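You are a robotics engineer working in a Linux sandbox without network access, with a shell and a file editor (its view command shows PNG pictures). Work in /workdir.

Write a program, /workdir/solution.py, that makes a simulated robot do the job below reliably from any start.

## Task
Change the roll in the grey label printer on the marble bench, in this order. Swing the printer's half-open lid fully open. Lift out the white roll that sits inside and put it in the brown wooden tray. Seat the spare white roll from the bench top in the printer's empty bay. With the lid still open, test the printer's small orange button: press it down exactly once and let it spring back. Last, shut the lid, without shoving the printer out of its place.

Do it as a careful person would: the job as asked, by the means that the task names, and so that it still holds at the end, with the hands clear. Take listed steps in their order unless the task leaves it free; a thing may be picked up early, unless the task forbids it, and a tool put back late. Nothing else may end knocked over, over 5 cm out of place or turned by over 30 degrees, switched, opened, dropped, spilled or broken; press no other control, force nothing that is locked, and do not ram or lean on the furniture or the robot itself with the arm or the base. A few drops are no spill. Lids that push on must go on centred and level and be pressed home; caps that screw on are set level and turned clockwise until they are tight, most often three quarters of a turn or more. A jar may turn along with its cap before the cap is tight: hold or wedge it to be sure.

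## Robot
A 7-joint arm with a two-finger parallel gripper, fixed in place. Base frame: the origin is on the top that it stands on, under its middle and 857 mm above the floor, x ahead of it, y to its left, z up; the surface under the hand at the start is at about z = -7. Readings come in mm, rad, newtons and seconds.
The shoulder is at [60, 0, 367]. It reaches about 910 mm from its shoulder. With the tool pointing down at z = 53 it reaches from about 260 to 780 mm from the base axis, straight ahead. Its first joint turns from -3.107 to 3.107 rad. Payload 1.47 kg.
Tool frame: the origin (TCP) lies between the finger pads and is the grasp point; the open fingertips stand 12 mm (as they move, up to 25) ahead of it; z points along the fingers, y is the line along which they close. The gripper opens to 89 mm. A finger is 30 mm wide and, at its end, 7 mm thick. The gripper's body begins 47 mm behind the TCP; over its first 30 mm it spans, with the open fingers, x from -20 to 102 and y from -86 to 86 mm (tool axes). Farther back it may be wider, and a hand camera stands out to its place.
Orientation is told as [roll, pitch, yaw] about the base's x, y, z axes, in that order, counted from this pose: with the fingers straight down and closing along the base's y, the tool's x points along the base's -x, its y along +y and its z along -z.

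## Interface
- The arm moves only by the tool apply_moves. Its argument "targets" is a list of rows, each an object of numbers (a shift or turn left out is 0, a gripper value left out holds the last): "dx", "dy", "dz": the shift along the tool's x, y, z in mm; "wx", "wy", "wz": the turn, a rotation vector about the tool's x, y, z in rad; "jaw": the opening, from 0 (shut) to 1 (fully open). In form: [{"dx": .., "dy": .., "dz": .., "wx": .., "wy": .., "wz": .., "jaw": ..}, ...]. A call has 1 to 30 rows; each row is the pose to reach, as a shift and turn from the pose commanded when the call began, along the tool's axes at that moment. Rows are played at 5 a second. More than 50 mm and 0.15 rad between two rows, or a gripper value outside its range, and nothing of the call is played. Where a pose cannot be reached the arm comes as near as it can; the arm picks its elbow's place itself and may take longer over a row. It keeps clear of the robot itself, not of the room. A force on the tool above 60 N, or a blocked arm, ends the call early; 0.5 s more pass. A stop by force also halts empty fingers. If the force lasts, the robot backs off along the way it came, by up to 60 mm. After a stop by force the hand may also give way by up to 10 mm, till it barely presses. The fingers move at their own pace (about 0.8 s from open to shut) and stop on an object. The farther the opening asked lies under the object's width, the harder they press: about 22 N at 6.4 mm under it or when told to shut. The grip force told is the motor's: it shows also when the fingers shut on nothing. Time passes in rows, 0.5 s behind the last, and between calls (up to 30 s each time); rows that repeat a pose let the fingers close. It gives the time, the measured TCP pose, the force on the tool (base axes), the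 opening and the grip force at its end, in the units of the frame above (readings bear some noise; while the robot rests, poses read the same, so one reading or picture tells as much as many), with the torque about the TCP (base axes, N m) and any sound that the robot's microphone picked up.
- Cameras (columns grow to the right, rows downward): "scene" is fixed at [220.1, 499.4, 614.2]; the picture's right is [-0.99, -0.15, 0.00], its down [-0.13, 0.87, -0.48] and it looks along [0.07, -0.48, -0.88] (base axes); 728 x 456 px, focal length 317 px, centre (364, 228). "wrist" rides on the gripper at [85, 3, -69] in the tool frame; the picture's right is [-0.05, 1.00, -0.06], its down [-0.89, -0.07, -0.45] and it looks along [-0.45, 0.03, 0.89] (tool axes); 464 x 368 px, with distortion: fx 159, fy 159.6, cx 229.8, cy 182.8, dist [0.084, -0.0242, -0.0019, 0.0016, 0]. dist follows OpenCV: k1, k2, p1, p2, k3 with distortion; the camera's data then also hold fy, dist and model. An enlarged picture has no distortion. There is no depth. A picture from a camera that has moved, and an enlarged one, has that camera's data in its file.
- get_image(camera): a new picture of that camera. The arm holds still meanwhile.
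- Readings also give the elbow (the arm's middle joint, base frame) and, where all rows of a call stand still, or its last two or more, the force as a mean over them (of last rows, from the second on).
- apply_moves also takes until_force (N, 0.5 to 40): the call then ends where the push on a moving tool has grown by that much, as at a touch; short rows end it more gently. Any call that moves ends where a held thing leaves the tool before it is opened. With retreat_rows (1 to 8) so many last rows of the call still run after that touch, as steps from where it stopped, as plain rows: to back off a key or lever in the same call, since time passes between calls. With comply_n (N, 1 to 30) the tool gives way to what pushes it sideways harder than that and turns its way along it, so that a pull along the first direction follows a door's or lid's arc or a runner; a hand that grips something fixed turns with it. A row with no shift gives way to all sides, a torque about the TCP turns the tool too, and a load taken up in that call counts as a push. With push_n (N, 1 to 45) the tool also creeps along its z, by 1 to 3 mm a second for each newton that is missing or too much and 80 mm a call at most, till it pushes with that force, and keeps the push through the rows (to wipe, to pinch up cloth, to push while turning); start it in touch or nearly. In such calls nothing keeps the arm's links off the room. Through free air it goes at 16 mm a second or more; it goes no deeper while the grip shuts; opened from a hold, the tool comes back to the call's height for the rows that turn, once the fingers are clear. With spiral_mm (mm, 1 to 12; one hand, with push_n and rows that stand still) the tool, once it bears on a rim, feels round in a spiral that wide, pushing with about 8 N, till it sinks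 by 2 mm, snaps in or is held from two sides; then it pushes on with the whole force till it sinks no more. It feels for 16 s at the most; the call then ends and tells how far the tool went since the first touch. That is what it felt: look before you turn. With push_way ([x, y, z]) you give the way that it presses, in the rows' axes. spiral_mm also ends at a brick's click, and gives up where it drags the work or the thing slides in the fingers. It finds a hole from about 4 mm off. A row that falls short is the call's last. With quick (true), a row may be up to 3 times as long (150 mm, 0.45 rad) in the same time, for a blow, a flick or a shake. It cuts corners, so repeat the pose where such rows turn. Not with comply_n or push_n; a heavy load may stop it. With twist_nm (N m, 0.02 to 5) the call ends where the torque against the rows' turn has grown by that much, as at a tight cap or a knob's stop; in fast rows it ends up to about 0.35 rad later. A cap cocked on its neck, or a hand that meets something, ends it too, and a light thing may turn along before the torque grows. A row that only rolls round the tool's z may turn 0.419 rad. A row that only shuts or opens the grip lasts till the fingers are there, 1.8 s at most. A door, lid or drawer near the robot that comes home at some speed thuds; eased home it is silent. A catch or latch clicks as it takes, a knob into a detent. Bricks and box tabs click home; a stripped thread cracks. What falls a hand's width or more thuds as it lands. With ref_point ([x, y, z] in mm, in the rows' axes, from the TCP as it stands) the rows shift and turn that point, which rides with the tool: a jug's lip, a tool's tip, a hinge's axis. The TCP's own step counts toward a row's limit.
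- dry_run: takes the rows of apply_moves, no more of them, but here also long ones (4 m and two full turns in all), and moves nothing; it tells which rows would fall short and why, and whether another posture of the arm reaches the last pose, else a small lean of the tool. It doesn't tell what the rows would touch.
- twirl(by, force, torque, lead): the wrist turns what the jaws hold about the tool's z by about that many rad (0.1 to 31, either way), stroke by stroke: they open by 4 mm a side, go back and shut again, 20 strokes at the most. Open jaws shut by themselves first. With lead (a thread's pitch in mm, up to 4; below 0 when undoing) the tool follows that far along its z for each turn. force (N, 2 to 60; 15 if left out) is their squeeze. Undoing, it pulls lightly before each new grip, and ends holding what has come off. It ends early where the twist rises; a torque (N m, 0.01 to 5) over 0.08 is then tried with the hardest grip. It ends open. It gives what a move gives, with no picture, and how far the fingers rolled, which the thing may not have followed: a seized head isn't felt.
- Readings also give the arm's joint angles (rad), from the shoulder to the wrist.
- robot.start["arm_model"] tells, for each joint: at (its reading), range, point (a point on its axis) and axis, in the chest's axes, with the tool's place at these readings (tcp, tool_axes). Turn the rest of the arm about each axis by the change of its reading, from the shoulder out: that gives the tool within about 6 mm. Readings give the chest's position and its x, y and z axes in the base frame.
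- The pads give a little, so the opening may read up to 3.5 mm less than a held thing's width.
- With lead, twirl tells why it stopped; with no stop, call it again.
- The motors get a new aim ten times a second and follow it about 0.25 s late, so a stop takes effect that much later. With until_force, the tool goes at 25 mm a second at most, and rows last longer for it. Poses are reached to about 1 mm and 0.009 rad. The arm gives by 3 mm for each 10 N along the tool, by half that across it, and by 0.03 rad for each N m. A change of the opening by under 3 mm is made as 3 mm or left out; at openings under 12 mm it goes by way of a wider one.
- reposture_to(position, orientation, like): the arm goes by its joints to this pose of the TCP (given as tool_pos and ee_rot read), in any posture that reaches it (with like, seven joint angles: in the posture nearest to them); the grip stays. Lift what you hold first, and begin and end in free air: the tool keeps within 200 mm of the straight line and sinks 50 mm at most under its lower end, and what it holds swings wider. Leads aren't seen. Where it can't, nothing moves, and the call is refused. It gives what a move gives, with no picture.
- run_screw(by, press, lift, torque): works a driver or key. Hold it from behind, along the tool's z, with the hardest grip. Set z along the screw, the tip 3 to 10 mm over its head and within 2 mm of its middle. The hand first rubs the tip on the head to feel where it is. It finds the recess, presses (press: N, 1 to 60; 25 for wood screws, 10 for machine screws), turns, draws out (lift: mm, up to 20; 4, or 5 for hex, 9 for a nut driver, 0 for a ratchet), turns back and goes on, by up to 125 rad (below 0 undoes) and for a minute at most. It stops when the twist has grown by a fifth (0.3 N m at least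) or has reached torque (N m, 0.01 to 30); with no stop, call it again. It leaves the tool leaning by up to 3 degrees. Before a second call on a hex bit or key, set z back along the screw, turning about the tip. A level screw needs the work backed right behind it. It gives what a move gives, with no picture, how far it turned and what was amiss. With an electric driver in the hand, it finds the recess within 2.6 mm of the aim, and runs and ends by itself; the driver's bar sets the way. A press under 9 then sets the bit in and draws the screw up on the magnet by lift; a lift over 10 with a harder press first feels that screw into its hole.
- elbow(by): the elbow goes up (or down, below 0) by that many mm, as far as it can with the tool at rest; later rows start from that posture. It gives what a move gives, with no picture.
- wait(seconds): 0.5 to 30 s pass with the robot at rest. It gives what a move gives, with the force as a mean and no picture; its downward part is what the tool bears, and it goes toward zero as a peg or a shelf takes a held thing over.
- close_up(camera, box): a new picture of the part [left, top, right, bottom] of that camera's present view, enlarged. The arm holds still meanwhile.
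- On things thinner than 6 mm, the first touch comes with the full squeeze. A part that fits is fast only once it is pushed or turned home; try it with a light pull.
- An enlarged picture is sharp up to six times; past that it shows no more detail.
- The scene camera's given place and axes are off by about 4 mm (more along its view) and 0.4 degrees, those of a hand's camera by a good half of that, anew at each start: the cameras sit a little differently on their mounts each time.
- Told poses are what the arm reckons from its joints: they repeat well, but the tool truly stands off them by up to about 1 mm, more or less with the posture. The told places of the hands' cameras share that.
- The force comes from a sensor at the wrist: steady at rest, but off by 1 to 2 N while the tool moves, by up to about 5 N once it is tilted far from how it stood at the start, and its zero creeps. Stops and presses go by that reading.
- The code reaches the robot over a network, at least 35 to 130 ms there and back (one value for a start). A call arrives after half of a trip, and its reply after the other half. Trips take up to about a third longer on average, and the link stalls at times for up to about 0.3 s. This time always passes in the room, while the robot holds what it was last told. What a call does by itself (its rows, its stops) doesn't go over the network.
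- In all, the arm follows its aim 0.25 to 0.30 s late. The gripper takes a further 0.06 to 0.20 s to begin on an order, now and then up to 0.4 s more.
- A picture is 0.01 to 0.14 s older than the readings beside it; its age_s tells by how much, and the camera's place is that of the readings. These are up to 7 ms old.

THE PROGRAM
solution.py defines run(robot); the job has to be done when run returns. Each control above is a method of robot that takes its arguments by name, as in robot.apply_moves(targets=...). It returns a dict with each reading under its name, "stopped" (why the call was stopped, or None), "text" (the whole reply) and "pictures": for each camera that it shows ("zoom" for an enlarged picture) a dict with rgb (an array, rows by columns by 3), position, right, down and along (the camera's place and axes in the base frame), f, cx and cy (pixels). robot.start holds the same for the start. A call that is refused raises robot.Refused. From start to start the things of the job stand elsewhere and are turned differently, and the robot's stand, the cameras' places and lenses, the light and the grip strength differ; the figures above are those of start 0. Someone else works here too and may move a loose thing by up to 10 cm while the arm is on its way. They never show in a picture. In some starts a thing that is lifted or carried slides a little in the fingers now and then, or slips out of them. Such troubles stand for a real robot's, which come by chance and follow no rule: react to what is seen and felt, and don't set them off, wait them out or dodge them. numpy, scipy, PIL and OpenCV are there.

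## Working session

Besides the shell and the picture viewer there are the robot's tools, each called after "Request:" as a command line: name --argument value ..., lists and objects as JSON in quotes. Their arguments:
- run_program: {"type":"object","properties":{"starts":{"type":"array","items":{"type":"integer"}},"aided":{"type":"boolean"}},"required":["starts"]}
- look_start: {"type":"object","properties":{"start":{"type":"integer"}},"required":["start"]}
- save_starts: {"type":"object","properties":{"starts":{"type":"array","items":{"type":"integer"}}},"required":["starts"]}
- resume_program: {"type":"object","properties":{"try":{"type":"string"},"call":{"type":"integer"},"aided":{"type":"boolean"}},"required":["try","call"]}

Start 0 reads:
time_s: 0.0
tool_pos: [257.8, 288.7, 376.5]
ee_rot: [0.0, 0.0, 0.0]
contact_force: [0.0, 0.0, 0.0]
wrist_torque: [0.0, 0.0, 0.0]
finger_gap: 88.8
finger_force: 0.0
joint angles: [0.778, -0.442, 0.162, 2.318, 0.072, 1.26, -2.239]
elbow: [-2.1, -48.9, 653.9]
chest position: [-0.2, -0.1, 367.0]
chest axes: [[1.0, -0.0001, 0.0], [0.0001, 1.0, 0.0], [0.0, 0.0, 1.0]]
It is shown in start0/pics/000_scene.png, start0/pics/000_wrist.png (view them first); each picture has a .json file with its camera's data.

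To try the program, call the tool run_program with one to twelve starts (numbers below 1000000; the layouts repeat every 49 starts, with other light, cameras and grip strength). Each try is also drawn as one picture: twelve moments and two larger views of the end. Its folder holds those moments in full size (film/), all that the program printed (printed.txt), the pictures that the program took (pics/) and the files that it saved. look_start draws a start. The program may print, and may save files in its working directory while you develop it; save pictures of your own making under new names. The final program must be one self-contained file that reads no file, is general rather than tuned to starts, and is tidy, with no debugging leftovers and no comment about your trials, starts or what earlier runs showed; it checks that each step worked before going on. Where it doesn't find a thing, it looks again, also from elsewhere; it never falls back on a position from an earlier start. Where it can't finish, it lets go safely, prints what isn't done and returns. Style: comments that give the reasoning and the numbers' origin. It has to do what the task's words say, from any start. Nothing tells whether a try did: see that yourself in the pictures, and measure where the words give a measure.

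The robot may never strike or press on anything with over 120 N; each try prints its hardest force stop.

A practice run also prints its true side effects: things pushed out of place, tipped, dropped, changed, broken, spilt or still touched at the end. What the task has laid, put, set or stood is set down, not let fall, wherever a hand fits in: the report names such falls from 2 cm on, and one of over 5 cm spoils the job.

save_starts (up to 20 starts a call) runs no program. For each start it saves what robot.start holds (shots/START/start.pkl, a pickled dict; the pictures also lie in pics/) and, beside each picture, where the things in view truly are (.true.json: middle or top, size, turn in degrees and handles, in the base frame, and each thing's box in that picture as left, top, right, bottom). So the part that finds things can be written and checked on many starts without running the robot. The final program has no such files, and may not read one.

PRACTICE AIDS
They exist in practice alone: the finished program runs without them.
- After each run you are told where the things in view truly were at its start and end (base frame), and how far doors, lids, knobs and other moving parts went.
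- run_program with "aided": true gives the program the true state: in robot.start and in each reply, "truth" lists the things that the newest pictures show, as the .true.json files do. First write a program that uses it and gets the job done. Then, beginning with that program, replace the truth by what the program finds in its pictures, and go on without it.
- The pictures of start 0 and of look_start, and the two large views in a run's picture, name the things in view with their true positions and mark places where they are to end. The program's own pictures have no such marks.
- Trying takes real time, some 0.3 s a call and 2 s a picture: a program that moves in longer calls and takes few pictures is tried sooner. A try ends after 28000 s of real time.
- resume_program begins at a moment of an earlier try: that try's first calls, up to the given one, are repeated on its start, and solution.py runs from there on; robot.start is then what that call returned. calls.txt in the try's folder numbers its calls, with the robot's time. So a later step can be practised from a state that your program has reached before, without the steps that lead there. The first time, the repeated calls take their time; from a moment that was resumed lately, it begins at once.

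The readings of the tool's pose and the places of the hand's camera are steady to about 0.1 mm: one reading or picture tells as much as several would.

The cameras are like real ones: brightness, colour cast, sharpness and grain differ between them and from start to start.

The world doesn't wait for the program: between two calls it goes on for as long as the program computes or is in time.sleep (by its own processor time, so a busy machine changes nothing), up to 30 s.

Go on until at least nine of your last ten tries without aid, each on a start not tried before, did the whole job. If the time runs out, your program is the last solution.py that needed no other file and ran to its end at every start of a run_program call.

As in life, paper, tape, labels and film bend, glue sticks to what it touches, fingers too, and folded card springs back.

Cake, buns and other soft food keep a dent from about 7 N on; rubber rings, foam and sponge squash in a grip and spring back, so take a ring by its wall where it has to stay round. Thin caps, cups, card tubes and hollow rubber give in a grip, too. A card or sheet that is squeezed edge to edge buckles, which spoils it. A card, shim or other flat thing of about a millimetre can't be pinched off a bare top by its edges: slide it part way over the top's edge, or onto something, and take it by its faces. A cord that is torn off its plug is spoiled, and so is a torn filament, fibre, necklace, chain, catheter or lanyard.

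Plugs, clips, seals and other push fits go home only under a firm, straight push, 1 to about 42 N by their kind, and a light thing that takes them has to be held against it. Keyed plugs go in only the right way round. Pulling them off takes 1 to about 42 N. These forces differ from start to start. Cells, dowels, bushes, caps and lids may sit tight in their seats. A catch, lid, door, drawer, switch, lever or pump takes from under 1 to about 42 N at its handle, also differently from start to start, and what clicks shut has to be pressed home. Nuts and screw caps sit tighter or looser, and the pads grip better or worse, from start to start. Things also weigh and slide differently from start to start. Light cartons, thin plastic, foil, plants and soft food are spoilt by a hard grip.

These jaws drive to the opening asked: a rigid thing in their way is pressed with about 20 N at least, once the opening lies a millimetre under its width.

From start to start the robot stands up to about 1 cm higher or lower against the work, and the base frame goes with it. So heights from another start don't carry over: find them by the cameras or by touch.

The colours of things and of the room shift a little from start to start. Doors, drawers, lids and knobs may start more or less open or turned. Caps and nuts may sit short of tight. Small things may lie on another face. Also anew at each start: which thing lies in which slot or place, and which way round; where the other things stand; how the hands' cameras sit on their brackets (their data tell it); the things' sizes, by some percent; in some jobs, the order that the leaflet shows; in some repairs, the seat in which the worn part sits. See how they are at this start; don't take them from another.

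```bash
cd /workdir; ls -laR . | head -50; cat start0/pics/*.json; nproc; free -g; python3 -c "import cv2, numpy, scipy; print(cv2.__version__, numpy.__version__, scipy.__version__)"; pip list 2>/dev/null
```

```text
.:
total 16
drwxr-xr-x  4 agent agent 4096 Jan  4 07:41 .
drwxr-xr-x 22 root  root  4096 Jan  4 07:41 ..
drwxr-xr-x  2 agent agent 4096 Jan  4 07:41 pics
drwxr-xr-x  3 agent agent 4096 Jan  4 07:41 start0

./pics:
total 8
drwxr-xr-x 2 agent agent 4096 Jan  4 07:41 .
drwxr-xr-x 4 agent agent 4096 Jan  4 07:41 ..

./start0:
total 12
drwxr-xr-x 3 agent agent 4096 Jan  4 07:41 .
drwxr-xr-x 4 agent agent 4096 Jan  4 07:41 ..
drwxr-xr-x 2 agent agent 4096 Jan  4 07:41 pics

./start0/pics:
total 752
drwxr-xr-x 2 agent agent   4096 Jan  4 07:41 .
drwxr-xr-x 3 agent agent   4096 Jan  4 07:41 ..
-rw-r--r-- 1 agent agent    194 Jan  1  1970 000_scene.json
-rw-r--r-- 1 agent agent 502245 Jan  1  1970 000_scene.png
-rw-r--r-- 1 agent agent    273 Jan  1  1970 000_wrist.json
-rw-r--r-- 1 agent agent 246732 Jan  1  1970 000_wrist.png
{"position": [220.1, 499.4, 614.2], "right": [-0.9891, -0.1471, 0.0], "down": [-0.1287, 0.8655, -0.484], "along": [0.0712, -0.4788, -0.875], "f": 317.2, "cx": 364.0, "cy": 228.0, "age_s": 0.098}{"position": [172.5, 292.0, 446.2], "right": [0.0522, 0.9968, 0.0616], "down": [0.8912, -0.0743, 0.4475], "along": [0.4506, 0.0315, -0.8922], "f": 159.0, "cx": 229.8, "cy": 182.8, "fy": 159.6, "dist": [0.084, -0.0242, -0.0019, 0.0016, 0], "model": "radial", "age_s": 0.027}2
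               total        used        free      shared  buff/cache   available
Mem:               3           0           3           0           0           3
Swap:              0           0           0
4.12.0 2.3.5 1.16.1
```

View /workdir/start0/pics/000_scene.png

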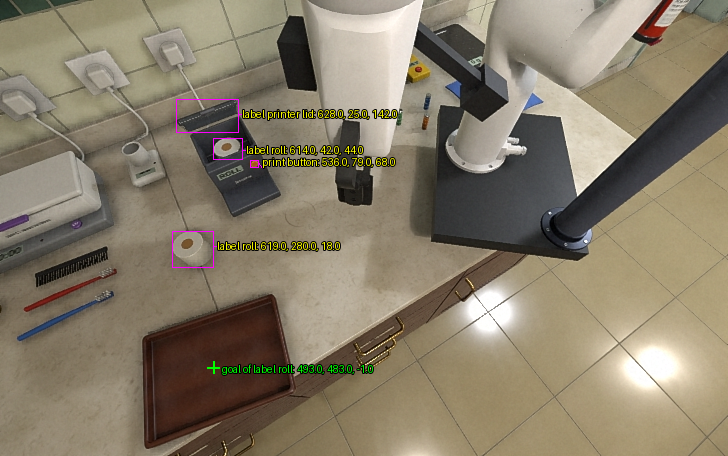

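View /workdir/start0/pics/000_wrist.png

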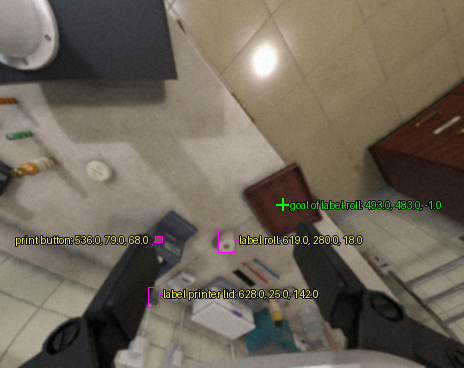

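Request:
save_starts --starts '[0,1,2,3,4,5,6,7,8,9,10,11,12,13,14,15,16,17,18,19]'

```text
shots/0: start.pkl, pics/000_scene.true.json, pics/000_wrist.true.json
shots/1: start.pkl, pics/000_scene.true.json, pics/000_wrist.true.json
shots/2: start.pkl, pics/000_scene.true.json, pics/000_wrist.true.json
shots/3: start.pkl, pics/000_scene.true.json, pics/000_wrist.true.json
shots/4: start.pkl, pics/000_scene.true.json, pics/000_wrist.true.json
shots/5: start.pkl, pics/000_scene.true.json, pics/000_wrist.true.json
shots/6: start.pkl, pics/000_scene.true.json, pics/000_wrist.true.json
shots/7: start.pkl, pics/000_scene.true.json, pics/000_wrist.true.json
shots/8: start.pkl, pics/000_scene.true.json, pics/000_wrist.true.json
shots/9: start.pkl, pics/000_scene.true.json, pics/000_wrist.true.json
shots/10: start.pkl, pics/000_scene.true.json, pics/000_wrist.true.json
shots/11: start.pkl, pics/000_scene.true.json, pics/000_wrist.true.json
shots/12: start.pkl, pics/000_scene.true.json, pics/000_wrist.true.json
shots/13: start.pkl, pics/000_scene.true.json, pics/000_wrist.true.json
shots/14: start.pkl, pics/000_scene.true.json, pics/000_wrist.true.json
shots/15: start.pkl, pics/000_scene.true.json, pics/000_wrist.true.json
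shots/16: start.pkl, pics/000_scene.true.json, pics/000_wrist.true.json
shots/17: start.pkl, pics/000_scene.true.json, pics/000_wrist.true.json
shots/18: start.pkl, pics/000_scene.true.json, pics/000_wrist.true.json
shots/19: start.pkl, pics/000_scene.true.json, pics/000_wrist.true.json
```

Request:
look_start --start 1

```text
time_s: 0.0
tool_pos: [354.1, -180.4, 457.4]
ee_rot: [-0.002, 0.0, 0.002]
contact_force: [0.0, 0.0, 0.0]
wrist_torque: [0.0, 0.0, 0.0]
finger_gap: 88.9
finger_force: 0.1
joint angles: [-0.735, -0.45, 0.14, 2.094, 0.059, 1.494, 2.527]
elbow: [4.9, 59.2, 653.8]
chest position: [-0.0, 0.2, 367.0]
chest axes: [[1.0, 0.0001, 0.0], [-0.0001, 1.0, 0.0], [0.0, 0.0, 1.0]]
pictures: runs/002_start1/pics/000_scene.png, runs/002_start1/pics/000_wrist.png
```

```bash
cd /workdir; ls . shots runs runs/*; cat shots/0/pics/000_scene.true.json; echo; python3 -c "
import pickle
d=pickle.load(open('shots/0/start.pkl','rb'))
for k,v in d.items():
    if k=='pictures':
        for c,p in v.items(): print(c,{a:(b if a!='rgb' else b.shape) for a,b in p.items()})
    else: print(k,repr(v))
"
```

```text
.:
pics
runs
shots
start0

runs:
002_start1

runs/002_start1:
pics

shots:
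0
1
10
11
12
13
14
15
16
17
18
19
2
3
4
5
6
7
8
9
{"time_s": 0.0, "things": [{"name": "label printer lid", "centre": [628.0, 25.0, 142.0], "handles": [[599.0, 60.0, 189.0]], "moves": "turns", "axis": [0.77, 0.64, 0.0], "pivot": [650.0, -1.0, 95.0], "now": 47.3, "shut_open": [0.0, 105.0], "box": [176, 99, 238, 132]}, {"name": "label roll", "centre": [614.0, 42.0, 44.0], "size": [60.0, 60.0, 50.0], "yaw": -141.0, "tilt": 0, "foot_top_z": [19.0, 69.0], "box": [213, 138, 242, 159]}, {"name": "amenity tray", "top": [493.0, 483.0, -1.0], "size": [221.0, 157.0], "yaw": -152.0}, {"name": "label roll", "centre": [619.0, 280.0, 18.0], "size": [60.0, 60.0, 50.0], "yaw": 30.0, "tilt": 0, "foot_top_z": [-7.0, 43.0], "box": [172, 231, 213, 267]}, {"name": "print button", "centre": [536.0, 79.0, 68.0], "handles": [[535.0, 82.0, 68.0]], "moves": "slides", "axis": [0.64, -0.77, 0.0], "now": -0.0, "shut_open": [0.0, 3.0], "box": [250, 160, 258, 167]}]}
stopped None
text 'time_s: 0.0\ntool_pos: [257.8, 288.7, 376.5]\nee_rot: [0.0, 0.0, 0.0]\ncontact_force: [0.0, 0.0, 0.0]\nwrist_torque: [0.0, 0.0, 0.0]\nfinger_gap: 88.8\nfinger_force: 0.0\njoint angles: [0.778, -0.442, 0.162, 2.318, 0.072, 1.26, -2.239]\nelbow: [-2.1, -48.9, 653.9]\nchest position: [-0.2, -0.1, 367.0]\nchest axes: [[1.0, -0.0001, 0.0], [0.0001, 1.0, 0.0], [0.0, 0.0, 1.0]]'
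time_s 0.0
tool_pos [257.8, 288.7, 376.5]
ee_rot [0.0, 0.0, 0.0]
contact_force [0.0, 0.0, 0.0]
wrist_torque [0.0, 0.0, 0.0]
finger_gap 88.8
finger_force 0.0
joint angles [0.778, -0.442, 0.162, 2.318, 0.072, 1.26, -2.239]
elbow [-2.1, -48.9, 653.9]
chest position [-0.2, -0.1, 367.0]
chest axes [[1.0, -0.0001, 0.0], [0.0001, 1.0, 0.0], [0.0, 0.0, 1.0]]
scene {'position': array([220.1, 499.4, 614.2]), 'right': array([-0.9891, -0.1471,  0.    ]), 'down': array([-0.1287,  0.8655, -0.484 ]), 'along': array([ 0.0712, -0.4788, -0.875 ]), 'f': 317.2, 'cx': 364.0, 'cy': 228.0, 'age_s': 0.098, 'rgb': (456, 728, 3)}
wrist {'position': array([172.5, 292. , 446.2]), 'right': array([0.0522, 0.9968, 0.0616]), 'down': array([ 0.8912, -0.0743,  0.4475]), 'along': array([ 0.4506,  0.0315, -0.8922]), 'f': 159.0, 'cx': 229.8, 'cy': 182.8, 'fy': 159.6, 'dist': array([ 0.084 , -0.0242, -0.0019,  0.0016,  0.    ]), 'model': 'radial', 'age_s': 0.027, 'rgb': (368, 464, 3)}
arm_model {'at': [0.77754, -0.44139, 0.16214, 2.31762, 0.07243, 1.26065, -2.23891], 'range': [[-3.05433, 3.05433], [-2.02458, 2.05949], [-3.05433, 3.05433], [-0.05236, 3.15905], [-3.05433, 3.05433], [-1.65806, 3.10669], [-3.05433, 3.05433]], 'point': [[60.0, 0.0, 0.0], [60.0, 0.0, 0.0], [-29.2, -87.8, 265.0], [-1.7, -48.9, 287.1], [210.6, 229.0, 256.3], [210.6, 229.0, 256.3], [257.8, 288.7, 159.3]], 'axis': [[0.0, 0.0, 1.0], [-0.7016, 0.7126, 0.0], [-0.3044, -0.2997, 0.9042], [-0.7963, 0.6009, -0.0689], [0.5903, 0.7474, -0.3048], [-0.7847, 0.6198, -0.0001], [0.0002, 0.0002, -1.0]], 'slides': [False, False, False, False, False, False, False], 'tcp': [257.8, 288.7, 9.5], 'tool_axes': [[-1.0, 0.0004, -0.0002], [0.0004, 1.0, 0.0002], [0.0002, 0.0002, -1.0]]}
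```

View /workdir/runs/002_start1/pics/000_scene.png

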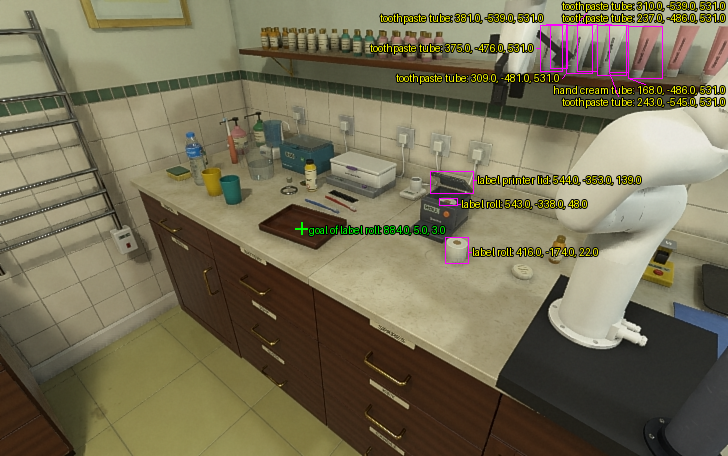

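Request:
save_starts --starts '[20,21,22,23,24,25,26,27,28,29,30,31,32,33,34,35,36,37,38]'

```text
shots/20: start.pkl, pics/000_scene.true.json, pics/000_wrist.true.json
shots/21: start.pkl, pics/000_scene.true.json, pics/000_wrist.true.json
shots/22: start.pkl, pics/000_scene.true.json, pics/000_wrist.true.json
shots/23: start.pkl, pics/000_scene.true.json, pics/000_wrist.true.json
shots/24: start.pkl, pics/000_scene.true.json, pics/000_wrist.true.json
shots/25: start.pkl, pics/000_scene.true.json, pics/000_wrist.true.json
shots/26: start.pkl, pics/000_scene.true.json, pics/000_wrist.true.json
shots/27: start.pkl, pics/000_scene.true.json, pics/000_wrist.true.json
shots/28: start.pkl, pics/000_scene.true.json, pics/000_wrist.true.json
shots/29: start.pkl, pics/000_scene.true.json, pics/000_wrist.true.json
shots/30: start.pkl, pics/000_scene.true.json, pics/000_wrist.true.json
shots/31: start.pkl, pics/000_scene.true.json, pics/000_wrist.true.json
shots/32: start.pkl, pics/000_scene.true.json, pics/000_wrist.true.json
shots/33: start.pkl, pics/000_scene.true.json, pics/000_wrist.true.json
shots/34: start.pkl, pics/000_scene.true.json, pics/000_wrist.true.json
shots/35: start.pkl, pics/000_scene.true.json, pics/000_wrist.true.json
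shots/36: start.pkl, pics/000_scene.true.json, pics/000_wrist.true.json
shots/37: start.pkl, pics/000_scene.true.json, pics/000_wrist.true.json
shots/38: start.pkl, pics/000_scene.true.json, pics/000_wrist.true.json
```

```bash
cd /workdir; mkdir -p dev; cat > dev/survey.py <<'E'
import pickle, json, numpy as np, glob, os
np.set_printoptions(precision=2, suppress=True, linewidth=200)
for s in sorted(int(x) for x in os.listdir('shots')):
    d=pickle.load(open(f'shots/{s}/start.pkl','rb'))
    th={}
    L=[]
    for c in ('scene','wrist'):
        for t in json.load(open(f'shots/{s}/pics/000_{c}.true.json'))['things']:
            k=(t['name'],tuple(t.get('centre',t.get('top'))))
            if k not in th: th[k]=t
    sc=d['pictures']['scene']; w=d['pictures']['wrist']
    print('==',s,'tool',d['tool_pos'],d['ee_rot'],'cam',sc['position'],sc['along'],sc['f'],sc['rgb'].shape,'dist' in sc,'| wrist',w['f'],w['rgb'].shape, w['position']-d['tool_pos'], w['along'])
    for k,t in th.items():
        if 'tube' in k[0]: continue
        print('    ',{a:b for a,b in t.items() if a not in('moves',)})
E
python3 dev/survey.py | head -130
```

```text
== 0 tool [257.8, 288.7, 376.5] [0.0, 0.0, 0.0] cam [220.1 499.4 614.2] [ 0.07 -0.48 -0.88] 317.2 (456, 728, 3) False | wrist 159.0 (368, 464, 3) [-85.3   3.3  69.7] [ 0.45  0.03 -0.89]
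     {'name': 'label printer lid', 'centre': [628.0, 25.0, 142.0], 'handles': [[599.0, 60.0, 189.0]], 'axis': [0.77, 0.64, 0.0], 'pivot': [650.0, -1.0, 95.0], 'now': 47.3, 'shut_open': [0.0, 105.0], 'box': [176, 99, 238, 132]}
     {'name': 'label roll', 'centre': [614.0, 42.0, 44.0], 'size': [60.0, 60.0, 50.0], 'yaw': -141.0, 'tilt': 0, 'foot_top_z': [19.0, 69.0], 'box': [213, 138, 242, 159]}
     {'name': 'amenity tray', 'top': [493.0, 483.0, -1.0], 'size': [221.0, 157.0], 'yaw': -152.0}
     {'name': 'label roll', 'centre': [619.0, 280.0, 18.0], 'size': [60.0, 60.0, 50.0], 'yaw': 30.0, 'tilt': 0, 'foot_top_z': [-7.0, 43.0], 'box': [172, 231, 213, 267]}
     {'name': 'print button', 'centre': [536.0, 79.0, 68.0], 'handles': [[535.0, 82.0, 68.0]], 'axis': [0.64, -0.77, 0.0], 'now': -0.0, 'shut_open': [0.0, 3.0], 'box': [250, 160, 258, 167]}
== 1 tool [354.1, -180.4, 457.4] [-0.002, 0.0, 0.002] cam [ 50.7 649.2 618.4] [ 0.56 -0.65 -0.51] 358.3 (456, 728, 3) False | wrist 132.5 (368, 464, 3) [-88.9  -3.6  69.2] [ 0.49  0.02 -0.87]
     {'name': 'label printer lid', 'centre': [544.0, -353.0, 139.0], 'handles': [[541.0, -299.0, 177.0]], 'axis': [1.0, 0.05, 0.0], 'pivot': [546.0, -394.0, 99.0], 'now': 37.2, 'shut_open': [0.0, 105.0], 'box': [430, 171, 473, 193]}
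     {'name': 'label roll', 'centre': [543.0, -338.0, 48.0], 'size': [60.0, 60.0, 50.0], 'yaw': -177.0, 'tilt': 0, 'foot_top_z': [23.0, 73.0], 'box': [439, 198, 457, 205]}
     {'name': 'amenity tray', 'top': [884.0, 5.0, 3.0], 'size': [219.0, 151.0], 'yaw': -170.0}
     {'name': 'label roll', 'centre': [416.0, -174.0, 22.0], 'size': [60.0, 60.0, 50.0], 'yaw': -155.0, 'tilt': 0, 'foot_top_z': [-3.0, 47.0], 'box': [445, 237, 468, 263]}
== 2 tool [220.5, 329.6, 424.3] [0.0, 0.0, 0.0] cam [ 50.6 649.2 780. ] [ 0.44 -0.65 -0.62] 288.5 (456, 728, 3) False | wrist 158.2 (368, 464, 3) [-85.5  -1.8  67.6] [ 0.49  0.05 -0.87]
     {'name': 'label printer lid', 'centre': [565.0, 68.0, 143.0], 'handles': [[531.0, 105.0, 186.0]], 'axis': [0.73, 0.68, 0.0], 'pivot': [591.0, 40.0, 101.0], 'now': 41.6, 'shut_open': [0.0, 105.0], 'box': [313, 231, 350, 239]}
     {'name': 'label roll', 'centre': [553.0, 81.0, 50.0], 'size': [60.0, 60.0, 50.0], 'yaw': -137.0, 'tilt': 0, 'foot_top_z': [25.0, 75.0], 'box': [324, 248, 341, 259]}
     {'name': 'amenity tray', 'top': [461.0, 428.0, 5.0], 'size': [233.0, 140.0], 'yaw': -101.0}
     {'name': 'label roll', 'centre': [195.0, 260.0, 24.0], 'size': [60.0, 60.0, 50.0], 'yaw': -11.0, 'tilt': 0, 'foot_top_z': [-1.0, 49.0], 'box': [385, 340, 408, 370]}
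     {'name': 'print button', 'centre': [474.0, 114.0, 74.0], 'handles': [[472.0, 116.0, 74.0]], 'axis': [0.68, -0.73, 0.0], 'now': -0.0, 'shut_open': [0.0, 3.0]}
== 3 tool [407.0, 220.0, 364.3] [0.0, 0.0, -0.002] cam [220.5 649.7 780.9] [ 0.35 -0.26 -0.9 ] 337.5 (456, 728, 3) False | wrist 178.7 (368, 464, 3) [-87.4  -0.7  66.6] [ 0.49  0.07 -0.87]
     {'name': 'label printer lid', 'centre': [631.0, 97.0, 151.0], 'handles': [[601.0, 125.0, 201.0]], 'axis': [0.69, 0.73, 0.0], 'pivot': [654.0, 76.0, 102.0], 'now': 51.4, 'shut_open': [0.0, 105.0], 'box': [417, 93, 472, 108]}
     {'name': 'label roll', 'centre': [613.0, 114.0, 51.0], 'size': [60.0, 60.0, 50.0], 'yaw': -133.0, 'tilt': 0, 'foot_top_z': [26.0, 76.0], 'box': [424, 121, 448, 139]}
     {'name': 'amenity tray', 'top': [620.0, 348.0, 7.0], 'size': [218.0, 136.0], 'yaw': -38.0}
     {'name': 'label roll', 'centre': [173.0, 316.0, 25.0], 'size': [60.0, 60.0, 50.0], 'yaw': -8.0, 'tilt': 0, 'foot_top_z': [0.0, 50.0], 'box': [480, 295, 515, 327]}
     {'name': 'print button', 'centre': [531.0, 141.0, 75.0], 'handles': [[529.0, 144.0, 75.0]], 'axis': [0.73, -0.69, 0.0], 'now': -0.0, 'shut_open': [0.0, 3.0], 'box': [446, 151, 453, 157]}
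     {'name': 'label printer', 'centre': [584.0, 141.0, 50.0], 'size': [120.0, 190.0, 100.0], 'yaw': -133.0, 'tilt': 0, 'foot_top_z': [0.0, 100.0], 'box': [408, 106, 462, 188]}
     {'name': 'wrapped jasmine soap', 'centre': [322.0, 13.0, 9.0], 'size': [53.0, 53.0, 19.0], 'yaw': -120.0, 'tilt': 0, 'foot_top_z': [0.0, 19.0], 'box': [523, 189, 545, 208]}
     {'name': 'amenity tray', 'centre': [620.0, 348.0, 14.0], 'size': [240.0, 159.0, 27.0], 'yaw': -38.0, 'tilt': 0, 'foot_top_z': [0.0, 27.0], 'box': [332, 145, 396, 227]}
== 4 tool [432.1, 287.5, 450.7] [0.002, 0.0, 0.0] cam [ 50.8 650.1 771.6] [ 0.68  0.03 -0.74] 351.2 (456, 728, 3) False | wrist 189.2 (368, 464, 3) [-85.8   0.   70.4] [ 0.54  0.01 -0.84]
     {'name': 'label printer lid', 'centre': [588.0, 59.0, 139.0], 'handles': [[557.0, 92.0, 187.0]], 'axis': [0.73, 0.69, 0.0], 'pivot': [611.0, 35.0, 93.0], 'now': 47.6, 'shut_open': [0.0, 105.0], 'box': [603, 236, 666, 275]}
     {'name': 'label roll', 'centre': [573.0, 76.0, 42.0], 'size': [60.0, 60.0, 50.0], 'yaw': -137.0, 'tilt': 0, 'foot_top_z': [17.0, 67.0], 'box': [594, 270, 624, 293]}
     {'name': 'amenity tray', 'top': [448.0, 510.0, -3.0], 'size': [238.0, 148.0], 'yaw': 93.0}
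     {'name': 'label roll', 'centre': [292.0, 352.0, 16.0], 'size': [60.0, 60.0, 50.0], 'yaw': -94.0, 'tilt': 0, 'foot_top_z': [-9.0, 41.0], 'box': [499, 385, 537, 424]}
     {'name': 'print button', 'centre': [493.0, 108.0, 66.0], 'handles': [[491.0, 110.0, 66.0]], 'axis': [0.69, -0.73, 0.0], 'now': -0.0, 'shut_open': [0.0, 3.0], 'box': [607, 304, 616, 312]}
     {'name': 'mini lotion bottle', 'centre': [795.0, 115.0, 512.0], 'size': [32.0, 32.0, 82.0], 'yaw': -161.0, 'tilt': 0, 'foot_top_z': [471.0, 553.0], 'box': [639, 25, 680, 75]}
     {'name': 'mini lotion bottle', 'centre': [838.0, 153.0, 512.0], 'size': [32.0, 32.0, 82.0], 'yaw': -136.0, 'tilt': 0, 'foot_top_z': [471.0, 553.0], 'box': [611, 17, 648, 65]}
== 5 tool [403.0, 349.7, 388.8] [-0.002, 0.0, -0.002] cam [ 50.5 499.4 614.7] [ 0.37 -0.49 -0.79] 285.9 (456, 728, 3) False | wrist 141.2 (368, 464, 3) [-92.9   6.9  69.3] [ 0.54  0.02 -0.84]
     {'name': 'label printer lid', 'centre': [616.0, 99.0, 143.0], 'handles': [[586.0, 131.0, 192.0]], 'axis': [0.73, 0.69, 0.0], 'pivot': [639.0, 76.0, 96.0], 'now': 49.1, 'shut_open': [0.0, 105.0], 'box': [262, 134, 314, 151]}
     {'name': 'label roll', 'centre': [600.0, 116.0, 45.0], 'size': [60.0, 60.0, 50.0], 'yaw': -137.0, 'tilt': 0, 'foot_top_z': [20.0, 70.0], 'box': [284, 163, 306, 176]}
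     {'name': 'amenity tray', 'top': [371.0, 465.0, -1.0], 'size': [219.0, 149.0], 'yaw': -154.0}
     {'name': 'label roll', 'centre': [327.0, 56.0, 19.0], 'size': [60.0, 60.0, 50.0], 'yaw': 132.0, 'tilt': 0, 'foot_top_z': [-6.0, 44.0], 'box': [373, 198, 395, 226]}
     {'name': 'print button', 'centre': [520.0, 149.0, 69.0], 'handles': [[518.0, 151.0, 69.0]], 'axis': [0.69, -0.73, 0.0], 'now': -0.0, 'shut_open': [0.0, 3.0], 'box': [303, 185, 310, 191]}
     {'name': 'amenity tray', 'centre': [371.0, 465.0, 5.0], 'size': [242.0, 174.0, 23.0], 'yaw': -154.0, 'tilt': 0, 'foot_top_z': [-6.0, 17.0], 'box': [183, 275, 323, 378]}
== 6 tool [368.7, -131.6, 348.9] [0.0, 0.0, -0.002] cam [220.6 499.5 614.2] [ 0.53 -0.38 -0.75] 270.1 (456, 728, 3) False | wrist 189.3 (368, 464, 3) [-92.3   6.1  66.1] [ 0.48 -0.01 -0.88]
     {'name': 'label printer lid', 'centre': [627.0, 128.0, 144.0], 'handles': [[596.0, 155.0, 196.0]], 'axis': [0.65, 0.76, 0.0], 'pivot': [649.0, 109.0, 95.0], 'now': 52.7, 'shut_open': [0.0, 105.0], 'box': [366, 180, 415, 195]}
     {'name': 'label roll', 'centre': [607.0, 145.0, 44.0], 'size': [60.0, 60.0, 50.0], 'yaw': -131.0, 'tilt': 0, 'foot_top_z': [19.0, 69.0], 'box': [376, 208, 398, 223]}
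     {'name': 'amenity tray', 'top': [476.0, 549.0, 0.0], 'size': [241.0, 156.0], 'yaw': 163.0}
     {'name': 'label roll', 'centre': [252.0, 108.0, 18.0], 'size': [60.0, 60.0, 50.0], 'yaw': 29.0, 'tilt': 0, 'foot_top_z': [-7.0, 43.0], 'box': [479, 298, 515, 332]}
     {'name': 'print button', 'centre': [524.0, 169.0, 68.0], 'handles': [[522.0, 171.0, 68.0]], 'axis': [0.76, -0.65, 0.0], 'now': -0.0, 'shut_open': [0.0, 3.0], 'box': [397, 235, 404, 241]}
== 7 tool [390.8, 30.3, 360.3] [0.0, 0.0, 0.002] cam [ 50.8 499.5 780. ] [ 0.63 -0.38 -0.68] 277.5 (456, 728, 3) False | wrist 158.1 (368, 464, 3) [-86.1  -3.6  67.4] [ 0.57 -0.01 -0.82]
     {'name': 'label printer lid', 'centre': [607.0, 62.0, 146.0], 'handles': [[574.0, 97.0, 191.0]], 'axis': [0.73, 0.68, 0.0], 'pivot': [631.0, 36.0, 101.0], 'now': 45.0, 'shut_open': [0.0, 105.0], 'box': [368, 220, 406, 232]}
     {'name': 'label roll', 'centre': [593.0, 76.0, 50.0], 'size': [60.0, 60.0, 50.0], 'yaw': -137.0, 'tilt': 0, 'foot_top_z': [25.0, 75.0], 'box': [377, 239, 394, 252]}
     {'name': 'amenity tray', 'top': [489.0, 363.0, 5.0], 'size': [219.0, 156.0], 'yaw': 5.0}
     {'name': 'label roll', 'centre': [370.0, 26.0, 24.0], 'size': [60.0, 60.0, 50.0], 'yaw': 133.0, 'tilt': 0, 'foot_top_z': [-1.0, 49.0], 'box': [426, 280, 448, 305]}
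     {'name': 'print button', 'centre': [513.0, 109.0, 74.0], 'handles': [[511.0, 111.0, 74.0]], 'axis': [0.68, -0.73, 0.0], 'now': -0.0, 'shut_open': [0.0, 3.0]}
     {'name': 'mini shampoo bottle', 'centre': [301.0, -135.0, 38.0], 'size': [33.0, 33.0, 78.0], 'yaw': -121.0, 'tilt': 0, 'foot_top_z': [-1.0, 77.0], 'box': [481, 273, 496, 294]}
     {'name': 'label printer', 'centre': [566.0, 106.0, 49.0], 'size': [120.0, 190.0, 100.0], 'yaw': -137.0, 'tilt': 0, 'foot_top_z': [-1.0, 99.0], 'box': [359, 228, 405, 291]}
     {'name': 'wrapped jasmine soap', 'centre': [236.0, -52.0, 8.0], 'size': [56.0, 56.0, 18.0], 'yaw': -154.0, 'tilt': 0, 'foot_top_z': [-1.0, 17.0], 'box': [475, 307, 495, 325]}
     {'name': 'rechargeable battery', 'centre': [225.0, -159.0, 24.0], 'size': [14.0, 14.0, 50.0], 'yaw': -137.0, 'tilt': 0, 'foot_top_z': [-1.0, 48.0], 'box': [508, 294, 517, 306]}
     {'name': 'label printer plug', 'centre': [770.0, -98.0, 169.0], 'size': [36.0, 40.0, 43.0], 'yaw': -137.0, 'tilt': 90, 'foot_top_z': [149.0, 189.0], 'box': [392, 180, 402, 194]}
== 8 tool [513.4, 0.6, 367.9] [0.0, 0.0, 0.0] cam [ 50.8 649.7 777.6] [ 0.62 -0.25 -0.75] 360.5 (456, 728, 3) False | wrist 186.2 (368, 464, 3) [-92.5   3.2  66.9] [ 0.44  0.03 -0.9 ]
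     {'name': 'label printer lid', 'centre': [588.0, 22.0, 148.0], 'handles': [[562.0, 52.0, 200.0]], 'axis': [0.76, 0.66, 0.0], 'pivot': [608.0, -1.0, 99.0], 'now': 53.1, 'shut_open': [0.0, 105.0], 'box': [484, 165, 535, 192]}
     {'name': 'label roll', 'centre': [571.0, 42.0, 48.0], 'size': [60.0, 60.0, 50.0], 'yaw': -139.0, 'tilt': 0, 'foot_top_z': [23.0, 73.0], 'box': [485, 198, 508, 214]}
     {'name': 'amenity tray', 'top': [590.0, 513.0, 2.0], 'size': [245.0, 142.0], 'yaw': -160.0}
     {'name': 'label roll', 'centre': [345.0, 34.0, 22.0], 'size': [60.0, 60.0, 50.0], 'yaw': 131.0, 'tilt': 0, 'foot_top_z': [-3.0, 47.0], 'box': [533, 263, 566, 294]}
     {'name': 'print button', 'centre': [492.0, 77.0, 72.0], 'handles': [[490.0, 80.0, 72.0]], 'axis': [0.66, -0.76, 0.0], 'now': -0.0, 'shut_open': [0.0, 3.0], 'box': [500, 226, 508, 232]}
     {'name': 'mini lotion bottle', 'centre': [794.0, 71.0, 519.0], 'size': [31.0, 31.0, 85.0], 'yaw': -163.0, 'tilt': 0, 'foot_top_z': [477.0, 562.0], 'box': [470, 0, 488, 21]}
     {'name': 'label printer plug', 'centre': [741.0, -139.0, 167.0], 'size': [36.0, 40.0, 43.0], 'yaw': -139.0, 'tilt': 90, 'foot_top_z': [147.0, 187.0], 'box': [514, 123, 530, 142]}
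     {'name': 'label printer', 'centre': [545.0, 72.0, 47.0], 'size': [120.0, 190.0, 100.0], 'yaw': -139.0, 'tilt': 0, 'foot_top_z': [-3.0, 97.0], 'box': [457, 182, 526, 264]}
     {'name': 'mini lotion bottle', 'centre': [841.0, 17.0, 519.0], 'size': [31.0, 31.0, 85.0], 'yaw': -142.0, 'tilt': 0, 'foot_top_z': [477.0, 562.0], 'box': [486, 0, 494, 11]}
     {'name': 'label printer cord', 'centre': [684.0, -62.0, 43.0], 'corners': [[734.0, -131.0, 137.0], [735.0, -129.0, 130.0], [608.0, -1.0, 9.0], [608.0, -1.0, 9.0]], 'top_z': 137.0, 'box': [497, 141, 518, 186]}
     {'name': 'mini lotion bottle', 'centre': [840.0, 107.0, 519.0], 'size': [31.0, 31.0, 85.0], 'yaw': -138.0, 'tilt': 0, 'foot_top_z': [477.0, 562.0], 'box': [447, 0, 462, 17]}
     {'name': 'toothbrush charger plug', 'centre': [862.0, -34.0, 167.0], 'size': [36.0, 40.0, 43.0], 'yaw': -139.0, 'tilt': 90, 'foot_top_z': [147.0, 187.0], 'box': [462, 110, 477, 128]}
== 9 tool [380.1, 264.1, 364.0] [0.0, 0.0, 0.0] cam [220.6 649.8 773.5] [ 0.5  -0.12 -0.86] 319.8 (456, 728, 3) False | wrist 166.8 (368, 464, 3) [-87.    0.8  68.6] [ 0.49 -0.01 -0.87]
     {'name': 'label printer lid', 'centre': [664.0, 48.0, 139.0], 'handles': [[632.0, 83.0, 185.0]], 'axis': [0.74, 0.67, 0.0], 'pivot': [688.0, 21.0, 95.0], 'now': 45.0, 'shut_open': [0.0, 105.0], 'box': [525, 153, 578, 177]}
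     {'name': 'label roll', 'centre': [650.0, 63.0, 44.0], 'size': [60.0, 60.0, 50.0], 'yaw': -138.0, 'tilt': 0, 'foot_top_z': [19.0, 69.0], 'box': [520, 179, 546, 198]}
     {'name': 'amenity tray', 'top': [620.0, 548.0, -2.0], 'size': [253.0, 141.0], 'yaw': -49.0}
     {'name': 'label roll', 'centre': [292.0, 141.0, 18.0], 'size': [60.0, 60.0, 50.0], 'yaw': -27.0, 'tilt': 0, 'foot_top_z': [-7.0, 43.0], 'box': [553, 312, 592, 343]}
     {'name': 'print button', 'centre': [571.0, 96.0, 68.0], 'handles': [[569.0, 98.0, 68.0]], 'axis': [0.67, -0.74, 0.0], 'now': -0.0, 'shut_open': [0.0, 3.0], 'box': [534, 210, 542, 216]}
== 10 tool [384.1, 78.3, 456.3] [-0.004, 0.0, 0.002] cam [219.8 499.4 779.6] [-0.12 -0.45 -0.88] 258.9 (456, 728, 3) False | wrist 202.6 (368, 464, 3) [-87.8   4.3  71.1] [ 0.49  0.05 -0.87]
     {'name': 'label printer lid', 'centre': [590.0, 88.0, 142.0], 'handles': [[556.0, 127.0, 183.0]], 'axis': [0.75, 0.66, 0.0], 'pivot': [616.0, 58.0, 101.0], 'now': 39.8, 'shut_open': [0.0, 105.0], 'box': [172, 220, 215, 259]}
     {'name': 'label roll', 'centre': [579.0, 100.0, 50.0], 'size': [60.0, 60.0, 50.0], 'yaw': -139.0, 'tilt': 0, 'foot_top_z': [25.0, 75.0], 'box': [200, 242, 225, 264]}
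     {'name': 'amenity tray', 'top': [582.0, 557.0, 4.0], 'size': [219.0, 136.0], 'yaw': -142.0}
     {'name': 'label roll', 'centre': [189.0, 220.0, 24.0], 'size': [60.0, 60.0, 50.0], 'yaw': 157.0, 'tilt': 0, 'foot_top_z': [-1.0, 49.0], 'box': [339, 251, 359, 274]}
     {'name': 'print button', 'centre': [500.0, 136.0, 74.0], 'handles': [[499.0, 138.0, 74.0]], 'axis': [0.66, -0.75, 0.0], 'now': -0.0, 'shut_open': [0.0, 3.0]}
== 11 tool [369.4, 129.3, 414.8] [-0.002, 0.0, 0.0] cam [220.7 499.5 612.6] [ 0.53 -0.43 -0.73] 285.8 (456, 728, 3) False | wrist 199.3 (368, 464, 3) [-87.9  -0.3  64.8] [ 0.57 -0.05 -0.82]
     {'name': 'label printer lid', 'centre': [593.0, 82.0, 134.0], 'handles': [[557.0, 120.0, 174.0]], 'axis': [0.72, 0.69, 0.0], 'pivot': [622.0, 52.0, 94.0], 'now': 38.2, 'shut_open': [0.0, 105.0], 'box': [375, 195, 426, 206]}
     {'name': 'label roll', 'centre': [583.0, 93.0, 43.0], 'size': [60.0, 60.0, 50.0], 'yaw': -136.0, 'tilt': 0, 'foot_top_z': [18.0, 68.0], 'box': [385, 215, 408, 231]}
     {'name': 'amenity tray', 'top': [487.0, 456.0, -2.0], 'size': [251.0, 146.0], 'yaw': 149.0}
     {'name': 'label roll', 'centre': [278.0, 406.0, 17.0], 'size': [60.0, 60.0, 50.0], 'yaw': -131.0, 'tilt': 0, 'foot_top_z': [-8.0, 42.0], 'box': [366, 396, 401, 442]}
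     {'name': 'print button', 'centre': [503.0, 124.0, 67.0], 'handles': [[501.0, 127.0, 67.0]], 'axis': [0.69, -0.72, 0.0], 'now': -0.0, 'shut_open': [0.0, 3.0], 'box': [406, 243, 414, 249]}
     {'name': 'label printer', 'centre': [555.0, 122.0, 42.0], 'size': [120.0, 190.0, 100.0], 'yaw': -136.0, 'tilt': 0, 'foot_top_z': [-8.0, 92.0], 'box': [368, 202, 421, 283]}
     {'name': 'mini shampoo bottle', 'centre': [331.0, -91.0, 35.0], 'size': [31.0, 31.0, 88.0], 'yaw': -137.0, 'tilt': 0, 'foot_top_z': [-8.0, 79.0], 'box': [504, 241, 527, 269]}
     {'name': 'wrapped jasmine soap', 'centre': [249.0, 18.0, 0.0], 'size': [51.0, 51.0, 18.0], 'yaw': -77.0, 'tilt': 0, 'foot_top_z': [-8.0, 9.0], 'box': [504, 298, 529, 320]}
     {'name': 'mini lotion bottle', 'centre': [805.0, 133.0, 515.0], 'size': [31.0, 31.0, 88.0], 'yaw': -160.0, 'tilt': 0, 'foot_top_z': [472.0, 559.0], 'box': [313, 0, 332, 29]}
== 12 tool [223.0, -296.2, 357.9] [0.0, 0.0, 0.0] cam [ 50.1 649.  615.1] [ 0.07 -0.79 -0.6 ] 279.7 (456, 728, 3) False | wrist 176.4 (368, 464, 3) [-85.4  -4.   66. ] [ 0.57 -0.05 -0.82]
     {'name': 'label printer lid', 'centre': [483.0, -331.0, 136.0], 'handles': [[482.0, -279.0, 176.0]], 'axis': [1.0, 0.03, 0.0], 'pivot': [485.0, -372.0, 96.0], 'now': 38.5, 'shut_open': [0.0, 105.0], 'box': [255, 167, 295, 177]}
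     {'name': 'label roll', 'centre': [483.0, -316.0, 45.0], 'size': [60.0, 60.0, 50.0], 'yaw': -178.0, 'tilt': 0, 'foot_top_z': [20.0, 70.0], 'box': [271, 185, 286, 190]}
     {'name': 'amenity tray', 'top': [695.0, 60.0, 0.0], 'size': [247.0, 149.0], 'yaw': -89.0}
     {'name': 'label roll', 'centre': [534.0, -111.0, 19.0], 'size': [60.0, 60.0, 50.0], 'yaw': 21.0, 'tilt': 0, 'foot_top_z': [-6.0, 44.0], 'box': [236, 218, 258, 239]}
     {'name': 'mini shampoo bottle', 'centre': [196.0, -302.0, 34.0], 'size': [31.0, 31.0, 80.0], 'yaw': 165.0, 'tilt': 0, 'foot_top_z': [-6.0, 74.0], 'box': [344, 191, 353, 212]}
     {'name': 'battery charger contact cover', 'centre': [27.0, -456.0, 71.0], 'handles': [[26.0, -433.0, 71.0]], 'axis': [1.0, 0.03, 0.0], 'pivot': [28.0, -477.0, 71.0], 'now': -0.0, 'shut_open': [0.0, 105.0]}
     {'name': 'rechargeable battery', 'centre': [51.0, -249.0, 19.0], 'size': [14.0, 14.0, 50.0], 'yaw': -178.0, 'tilt': 0, 'foot_top_z': [-6.0, 43.0]}
     {'name': 'wrapped jasmine soap', 'centre': [196.0, -135.0, 4.0], 'size': [55.0, 55.0, 19.0], 'yaw': 148.0, 'tilt': 0, 'foot_top_z': [-6.0, 13.0], 'box': [335, 227, 350, 240]}
     {'name': 'label printer', 'centre': [482.0, -276.0, 44.0], 'size': [120.0, 190.0, 100.0], 'yaw': -178.0, 'tilt': 0, 'foot_top_z': [-6.0, 94.0], 'box': [255, 177, 298, 224]}
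     {'name': 'battery charger', 'centre': [26.0, -425.0, 30.0], 'size': [100.0, 110.0, 72.0], 'yaw': -178.0, 'tilt': 0, 'foot_top_z': [-6.0, 66.0], 'box': [399, 181, 404, 203]}
     {'name': 'label printer plug', 'centre': [500.0, -564.0, 164.0], 'size': [36.0, 40.0, 43.0], 'yaw': -178.0, 'tilt': 90, 'foot_top_z': [144.0, 184.0], 'box': [283, 139, 293, 152]}
== 13 tool [365.0, 141.8, 427.8] [0.0, 0.0, 0.0] cam [ 50.7 499.8 777.8] [ 0.54 -0.15 -0.83] 325.8 (456, 728, 3) False | wrist 148.0 (368, 464, 3) [-92.3  -1.   68. ] [ 0.51  0.05 -0.86]
     {'name': 'label printer lid', 'centre': [608.0, 199.0, 142.0], 'handles': [[571.0, 230.0, 186.0]], 'axis': [0.63, 0.77, 0.0], 'pivot': [638.0, 175.0, 99.0], 'now': 42.8, 'shut_open': [0.0, 105.0], 'box': [392, 161, 441, 180]}
     {'name': 'label roll', 'centre': [594.0, 210.0, 48.0], 'size': [60.0, 60.0, 50.0], 'yaw': -129.0, 'tilt': 0, 'foot_top_z': [23.0, 73.0], 'box': [401, 184, 423, 203]}
     {'name': 'amenity tray', 'top': [537.0, 614.0, 3.0], 'size': [228.0, 139.0], 'yaw': -130.0}
     {'name': 'label roll', 'centre': [295.0, 458.0, 22.0], 'size': [60.0, 60.0, 50.0], 'yaw': -71.0, 'tilt': 0, 'foot_top_z': [-3.0, 47.0], 'box': [341, 305, 367, 337]}
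     {'name': 'mini shampoo bottle', 'centre': [383.0, -43.0, 36.0], 'size': [32.0, 32.0, 79.0], 'yaw': 161.0, 'tilt': 0, 'foot_top_z': [-3.0, 76.0], 'box': [515, 228, 536, 251]}
     {'name': 'wrapped jasmine soap', 'centre': [243.0, 67.0, 6.0], 'size': [58.0, 58.0, 19.0], 'yaw': -114.0, 'tilt': 180, 'foot_top_z': [-3.0, 16.0], 'box': [499, 290, 524, 313]}
== 14 tool [422.0, 46.6, 441.9] [0.0, 0.0, 0.002] cam [ 51.  650.  774.7] [ 0.81 -0.03 -0.58] 257.7 (456, 728, 3) False | wrist 165.1 (368, 464, 3) [-92.   -1.9  70.1] [ 0.47  0.05 -0.88]
     {'name': 'label printer lid', 'centre': [652.0, 47.0, 135.0], 'handles': [[618.0, 87.0, 174.0]], 'axis': [0.77, 0.64, 0.0], 'pivot': [679.0, 15.0, 95.0], 'now': 37.4, 'shut_open': [0.0, 105.0], 'box': [511, 265, 552, 287]}
     {'name': 'label roll', 'centre': [643.0, 58.0, 44.0], 'size': [60.0, 60.0, 50.0], 'yaw': -140.0, 'tilt': 0, 'foot_top_z': [19.0, 69.0], 'box': [513, 285, 532, 300]}
     {'name': 'amenity tray', 'top': [637.0, 525.0, 0.0], 'size': [242.0, 144.0], 'yaw': 17.0}
     {'name': 'label roll', 'centre': [407.0, 333.0, 18.0], 'size': [60.0, 60.0, 50.0], 'yaw': 16.0, 'tilt': 0, 'foot_top_z': [-7.0, 43.0], 'box': [455, 356, 481, 386]}
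     {'name': 'mini shampoo bottle', 'centre': [394.0, -97.0, 37.0], 'size': [31.0, 31.0, 88.0], 'yaw': 157.0, 'tilt': 0, 'foot_top_z': [-7.0, 81.0], 'box': [605, 354, 634, 378]}
== 15 tool [384.0, -77.4, 391.3] [0.0, 0.0, 0.0] cam [ 50.9 649.7 772.6] [ 0.72 -0.25 -0.64] 312.3 (456, 728, 3) False | wrist 169.9 (368, 464, 3) [-88.7   0.5  69.9] [ 0.58  0.03 -0.81]
     {'name': 'label printer lid', 'centre': [615.0, 59.0, 138.0], 'handles': [[585.0, 95.0, 184.0]], 'axis': [0.77, 0.64, 0.0], 'pivot': [638.0, 31.0, 93.0], 'now': 45.0, 'shut_open': [0.0, 105.0], 'box': [465, 224, 507, 245]}
     {'name': 'label roll', 'centre': [602.0, 74.0, 42.0], 'size': [60.0, 60.0, 50.0], 'yaw': -141.0, 'tilt': 0, 'foot_top_z': [17.0, 67.0], 'box': [468, 248, 489, 263]}
     {'name': 'amenity tray', 'top': [627.0, 345.0, -3.0], 'size': [224.0, 158.0], 'yaw': 122.0}
     {'name': 'label roll', 'centre': [236.0, 220.0, 16.0], 'size': [60.0, 60.0, 50.0], 'yaw': -50.0, 'tilt': 0, 'foot_top_z': [-9.0, 41.0], 'box': [497, 372, 531, 408]}
     {'name': 'label printer bay', 'top': [602.0, 74.0, 17.0], 'size': [100.0, 90.0], 'yaw': -141.0}
     {'name': 'mini shampoo bottle', 'centre': [337.0, -86.0, 30.0], 'size': [33.0, 33.0, 77.0], 'yaw': -131.0, 'tilt': 0, 'foot_top_z': [-9.0, 68.0], 'box': [569, 303, 592, 327]}
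     {'name': 'battery charger plug', 'centre': [397.0, -416.0, 161.0], 'size': [36.0, 40.0, 43.0], 'yaw': -141.0, 'tilt': 90, 'foot_top_z': [141.0, 181.0], 'box': [661, 233, 684, 252]}
     {'name': 'battery charger contact cover', 'centre': [327.0, -315.0, 69.0], 'handles': [[312.0, -298.0, 69.0]], 'axis': [0.77, 0.64, 0.0], 'pivot': [340.0, -332.0, 69.0], 'now': -0.0, 'shut_open': [0.0, 105.0], 'box': [634, 276, 672, 299]}
     {'name': 'rechargeable battery', 'centre': [219.0, -137.0, 16.0], 'size': [14.0, 14.0, 50.0], 'yaw': -141.0, 'tilt': 0, 'foot_top_z': [-9.0, 41.0], 'box': [624, 342, 640, 356]}
     {'name': 'wrapped jasmine soap', 'centre': [249.0, 21.0, 1.0], 'size': [57.0, 57.0, 19.0], 'yaw': -122.0, 'tilt': 180, 'foot_top_z': [-9.0, 10.0], 'box': [559, 349, 586, 373]}
== 16 tool [398.7, 306.4, 398.1] [0.0, 0.0, 0.0] cam [400.6 649.6 778. ] [ 0.49 -0.36 -0.79] 280.5 (456, 728, 3) False | wrist 173.2 (368, 464, 3) [-85.6   4.7  64.6] [ 0.5  -0.   -0.86]Traceback (most recent call last):
  File "/workdir/dev/survey.py", line 15, in <module>
    print('    ',{a:b for a,b in t.items() if a not in('moves',)})
    ~~~~~^^^^^^^^^^^^^^^^^^^^^^^^^^^^^^^^^^^^^^^^^^^^^^^^^^^^^^^^^
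BrokenPipeError: [Errno 32] Broken pipe
```

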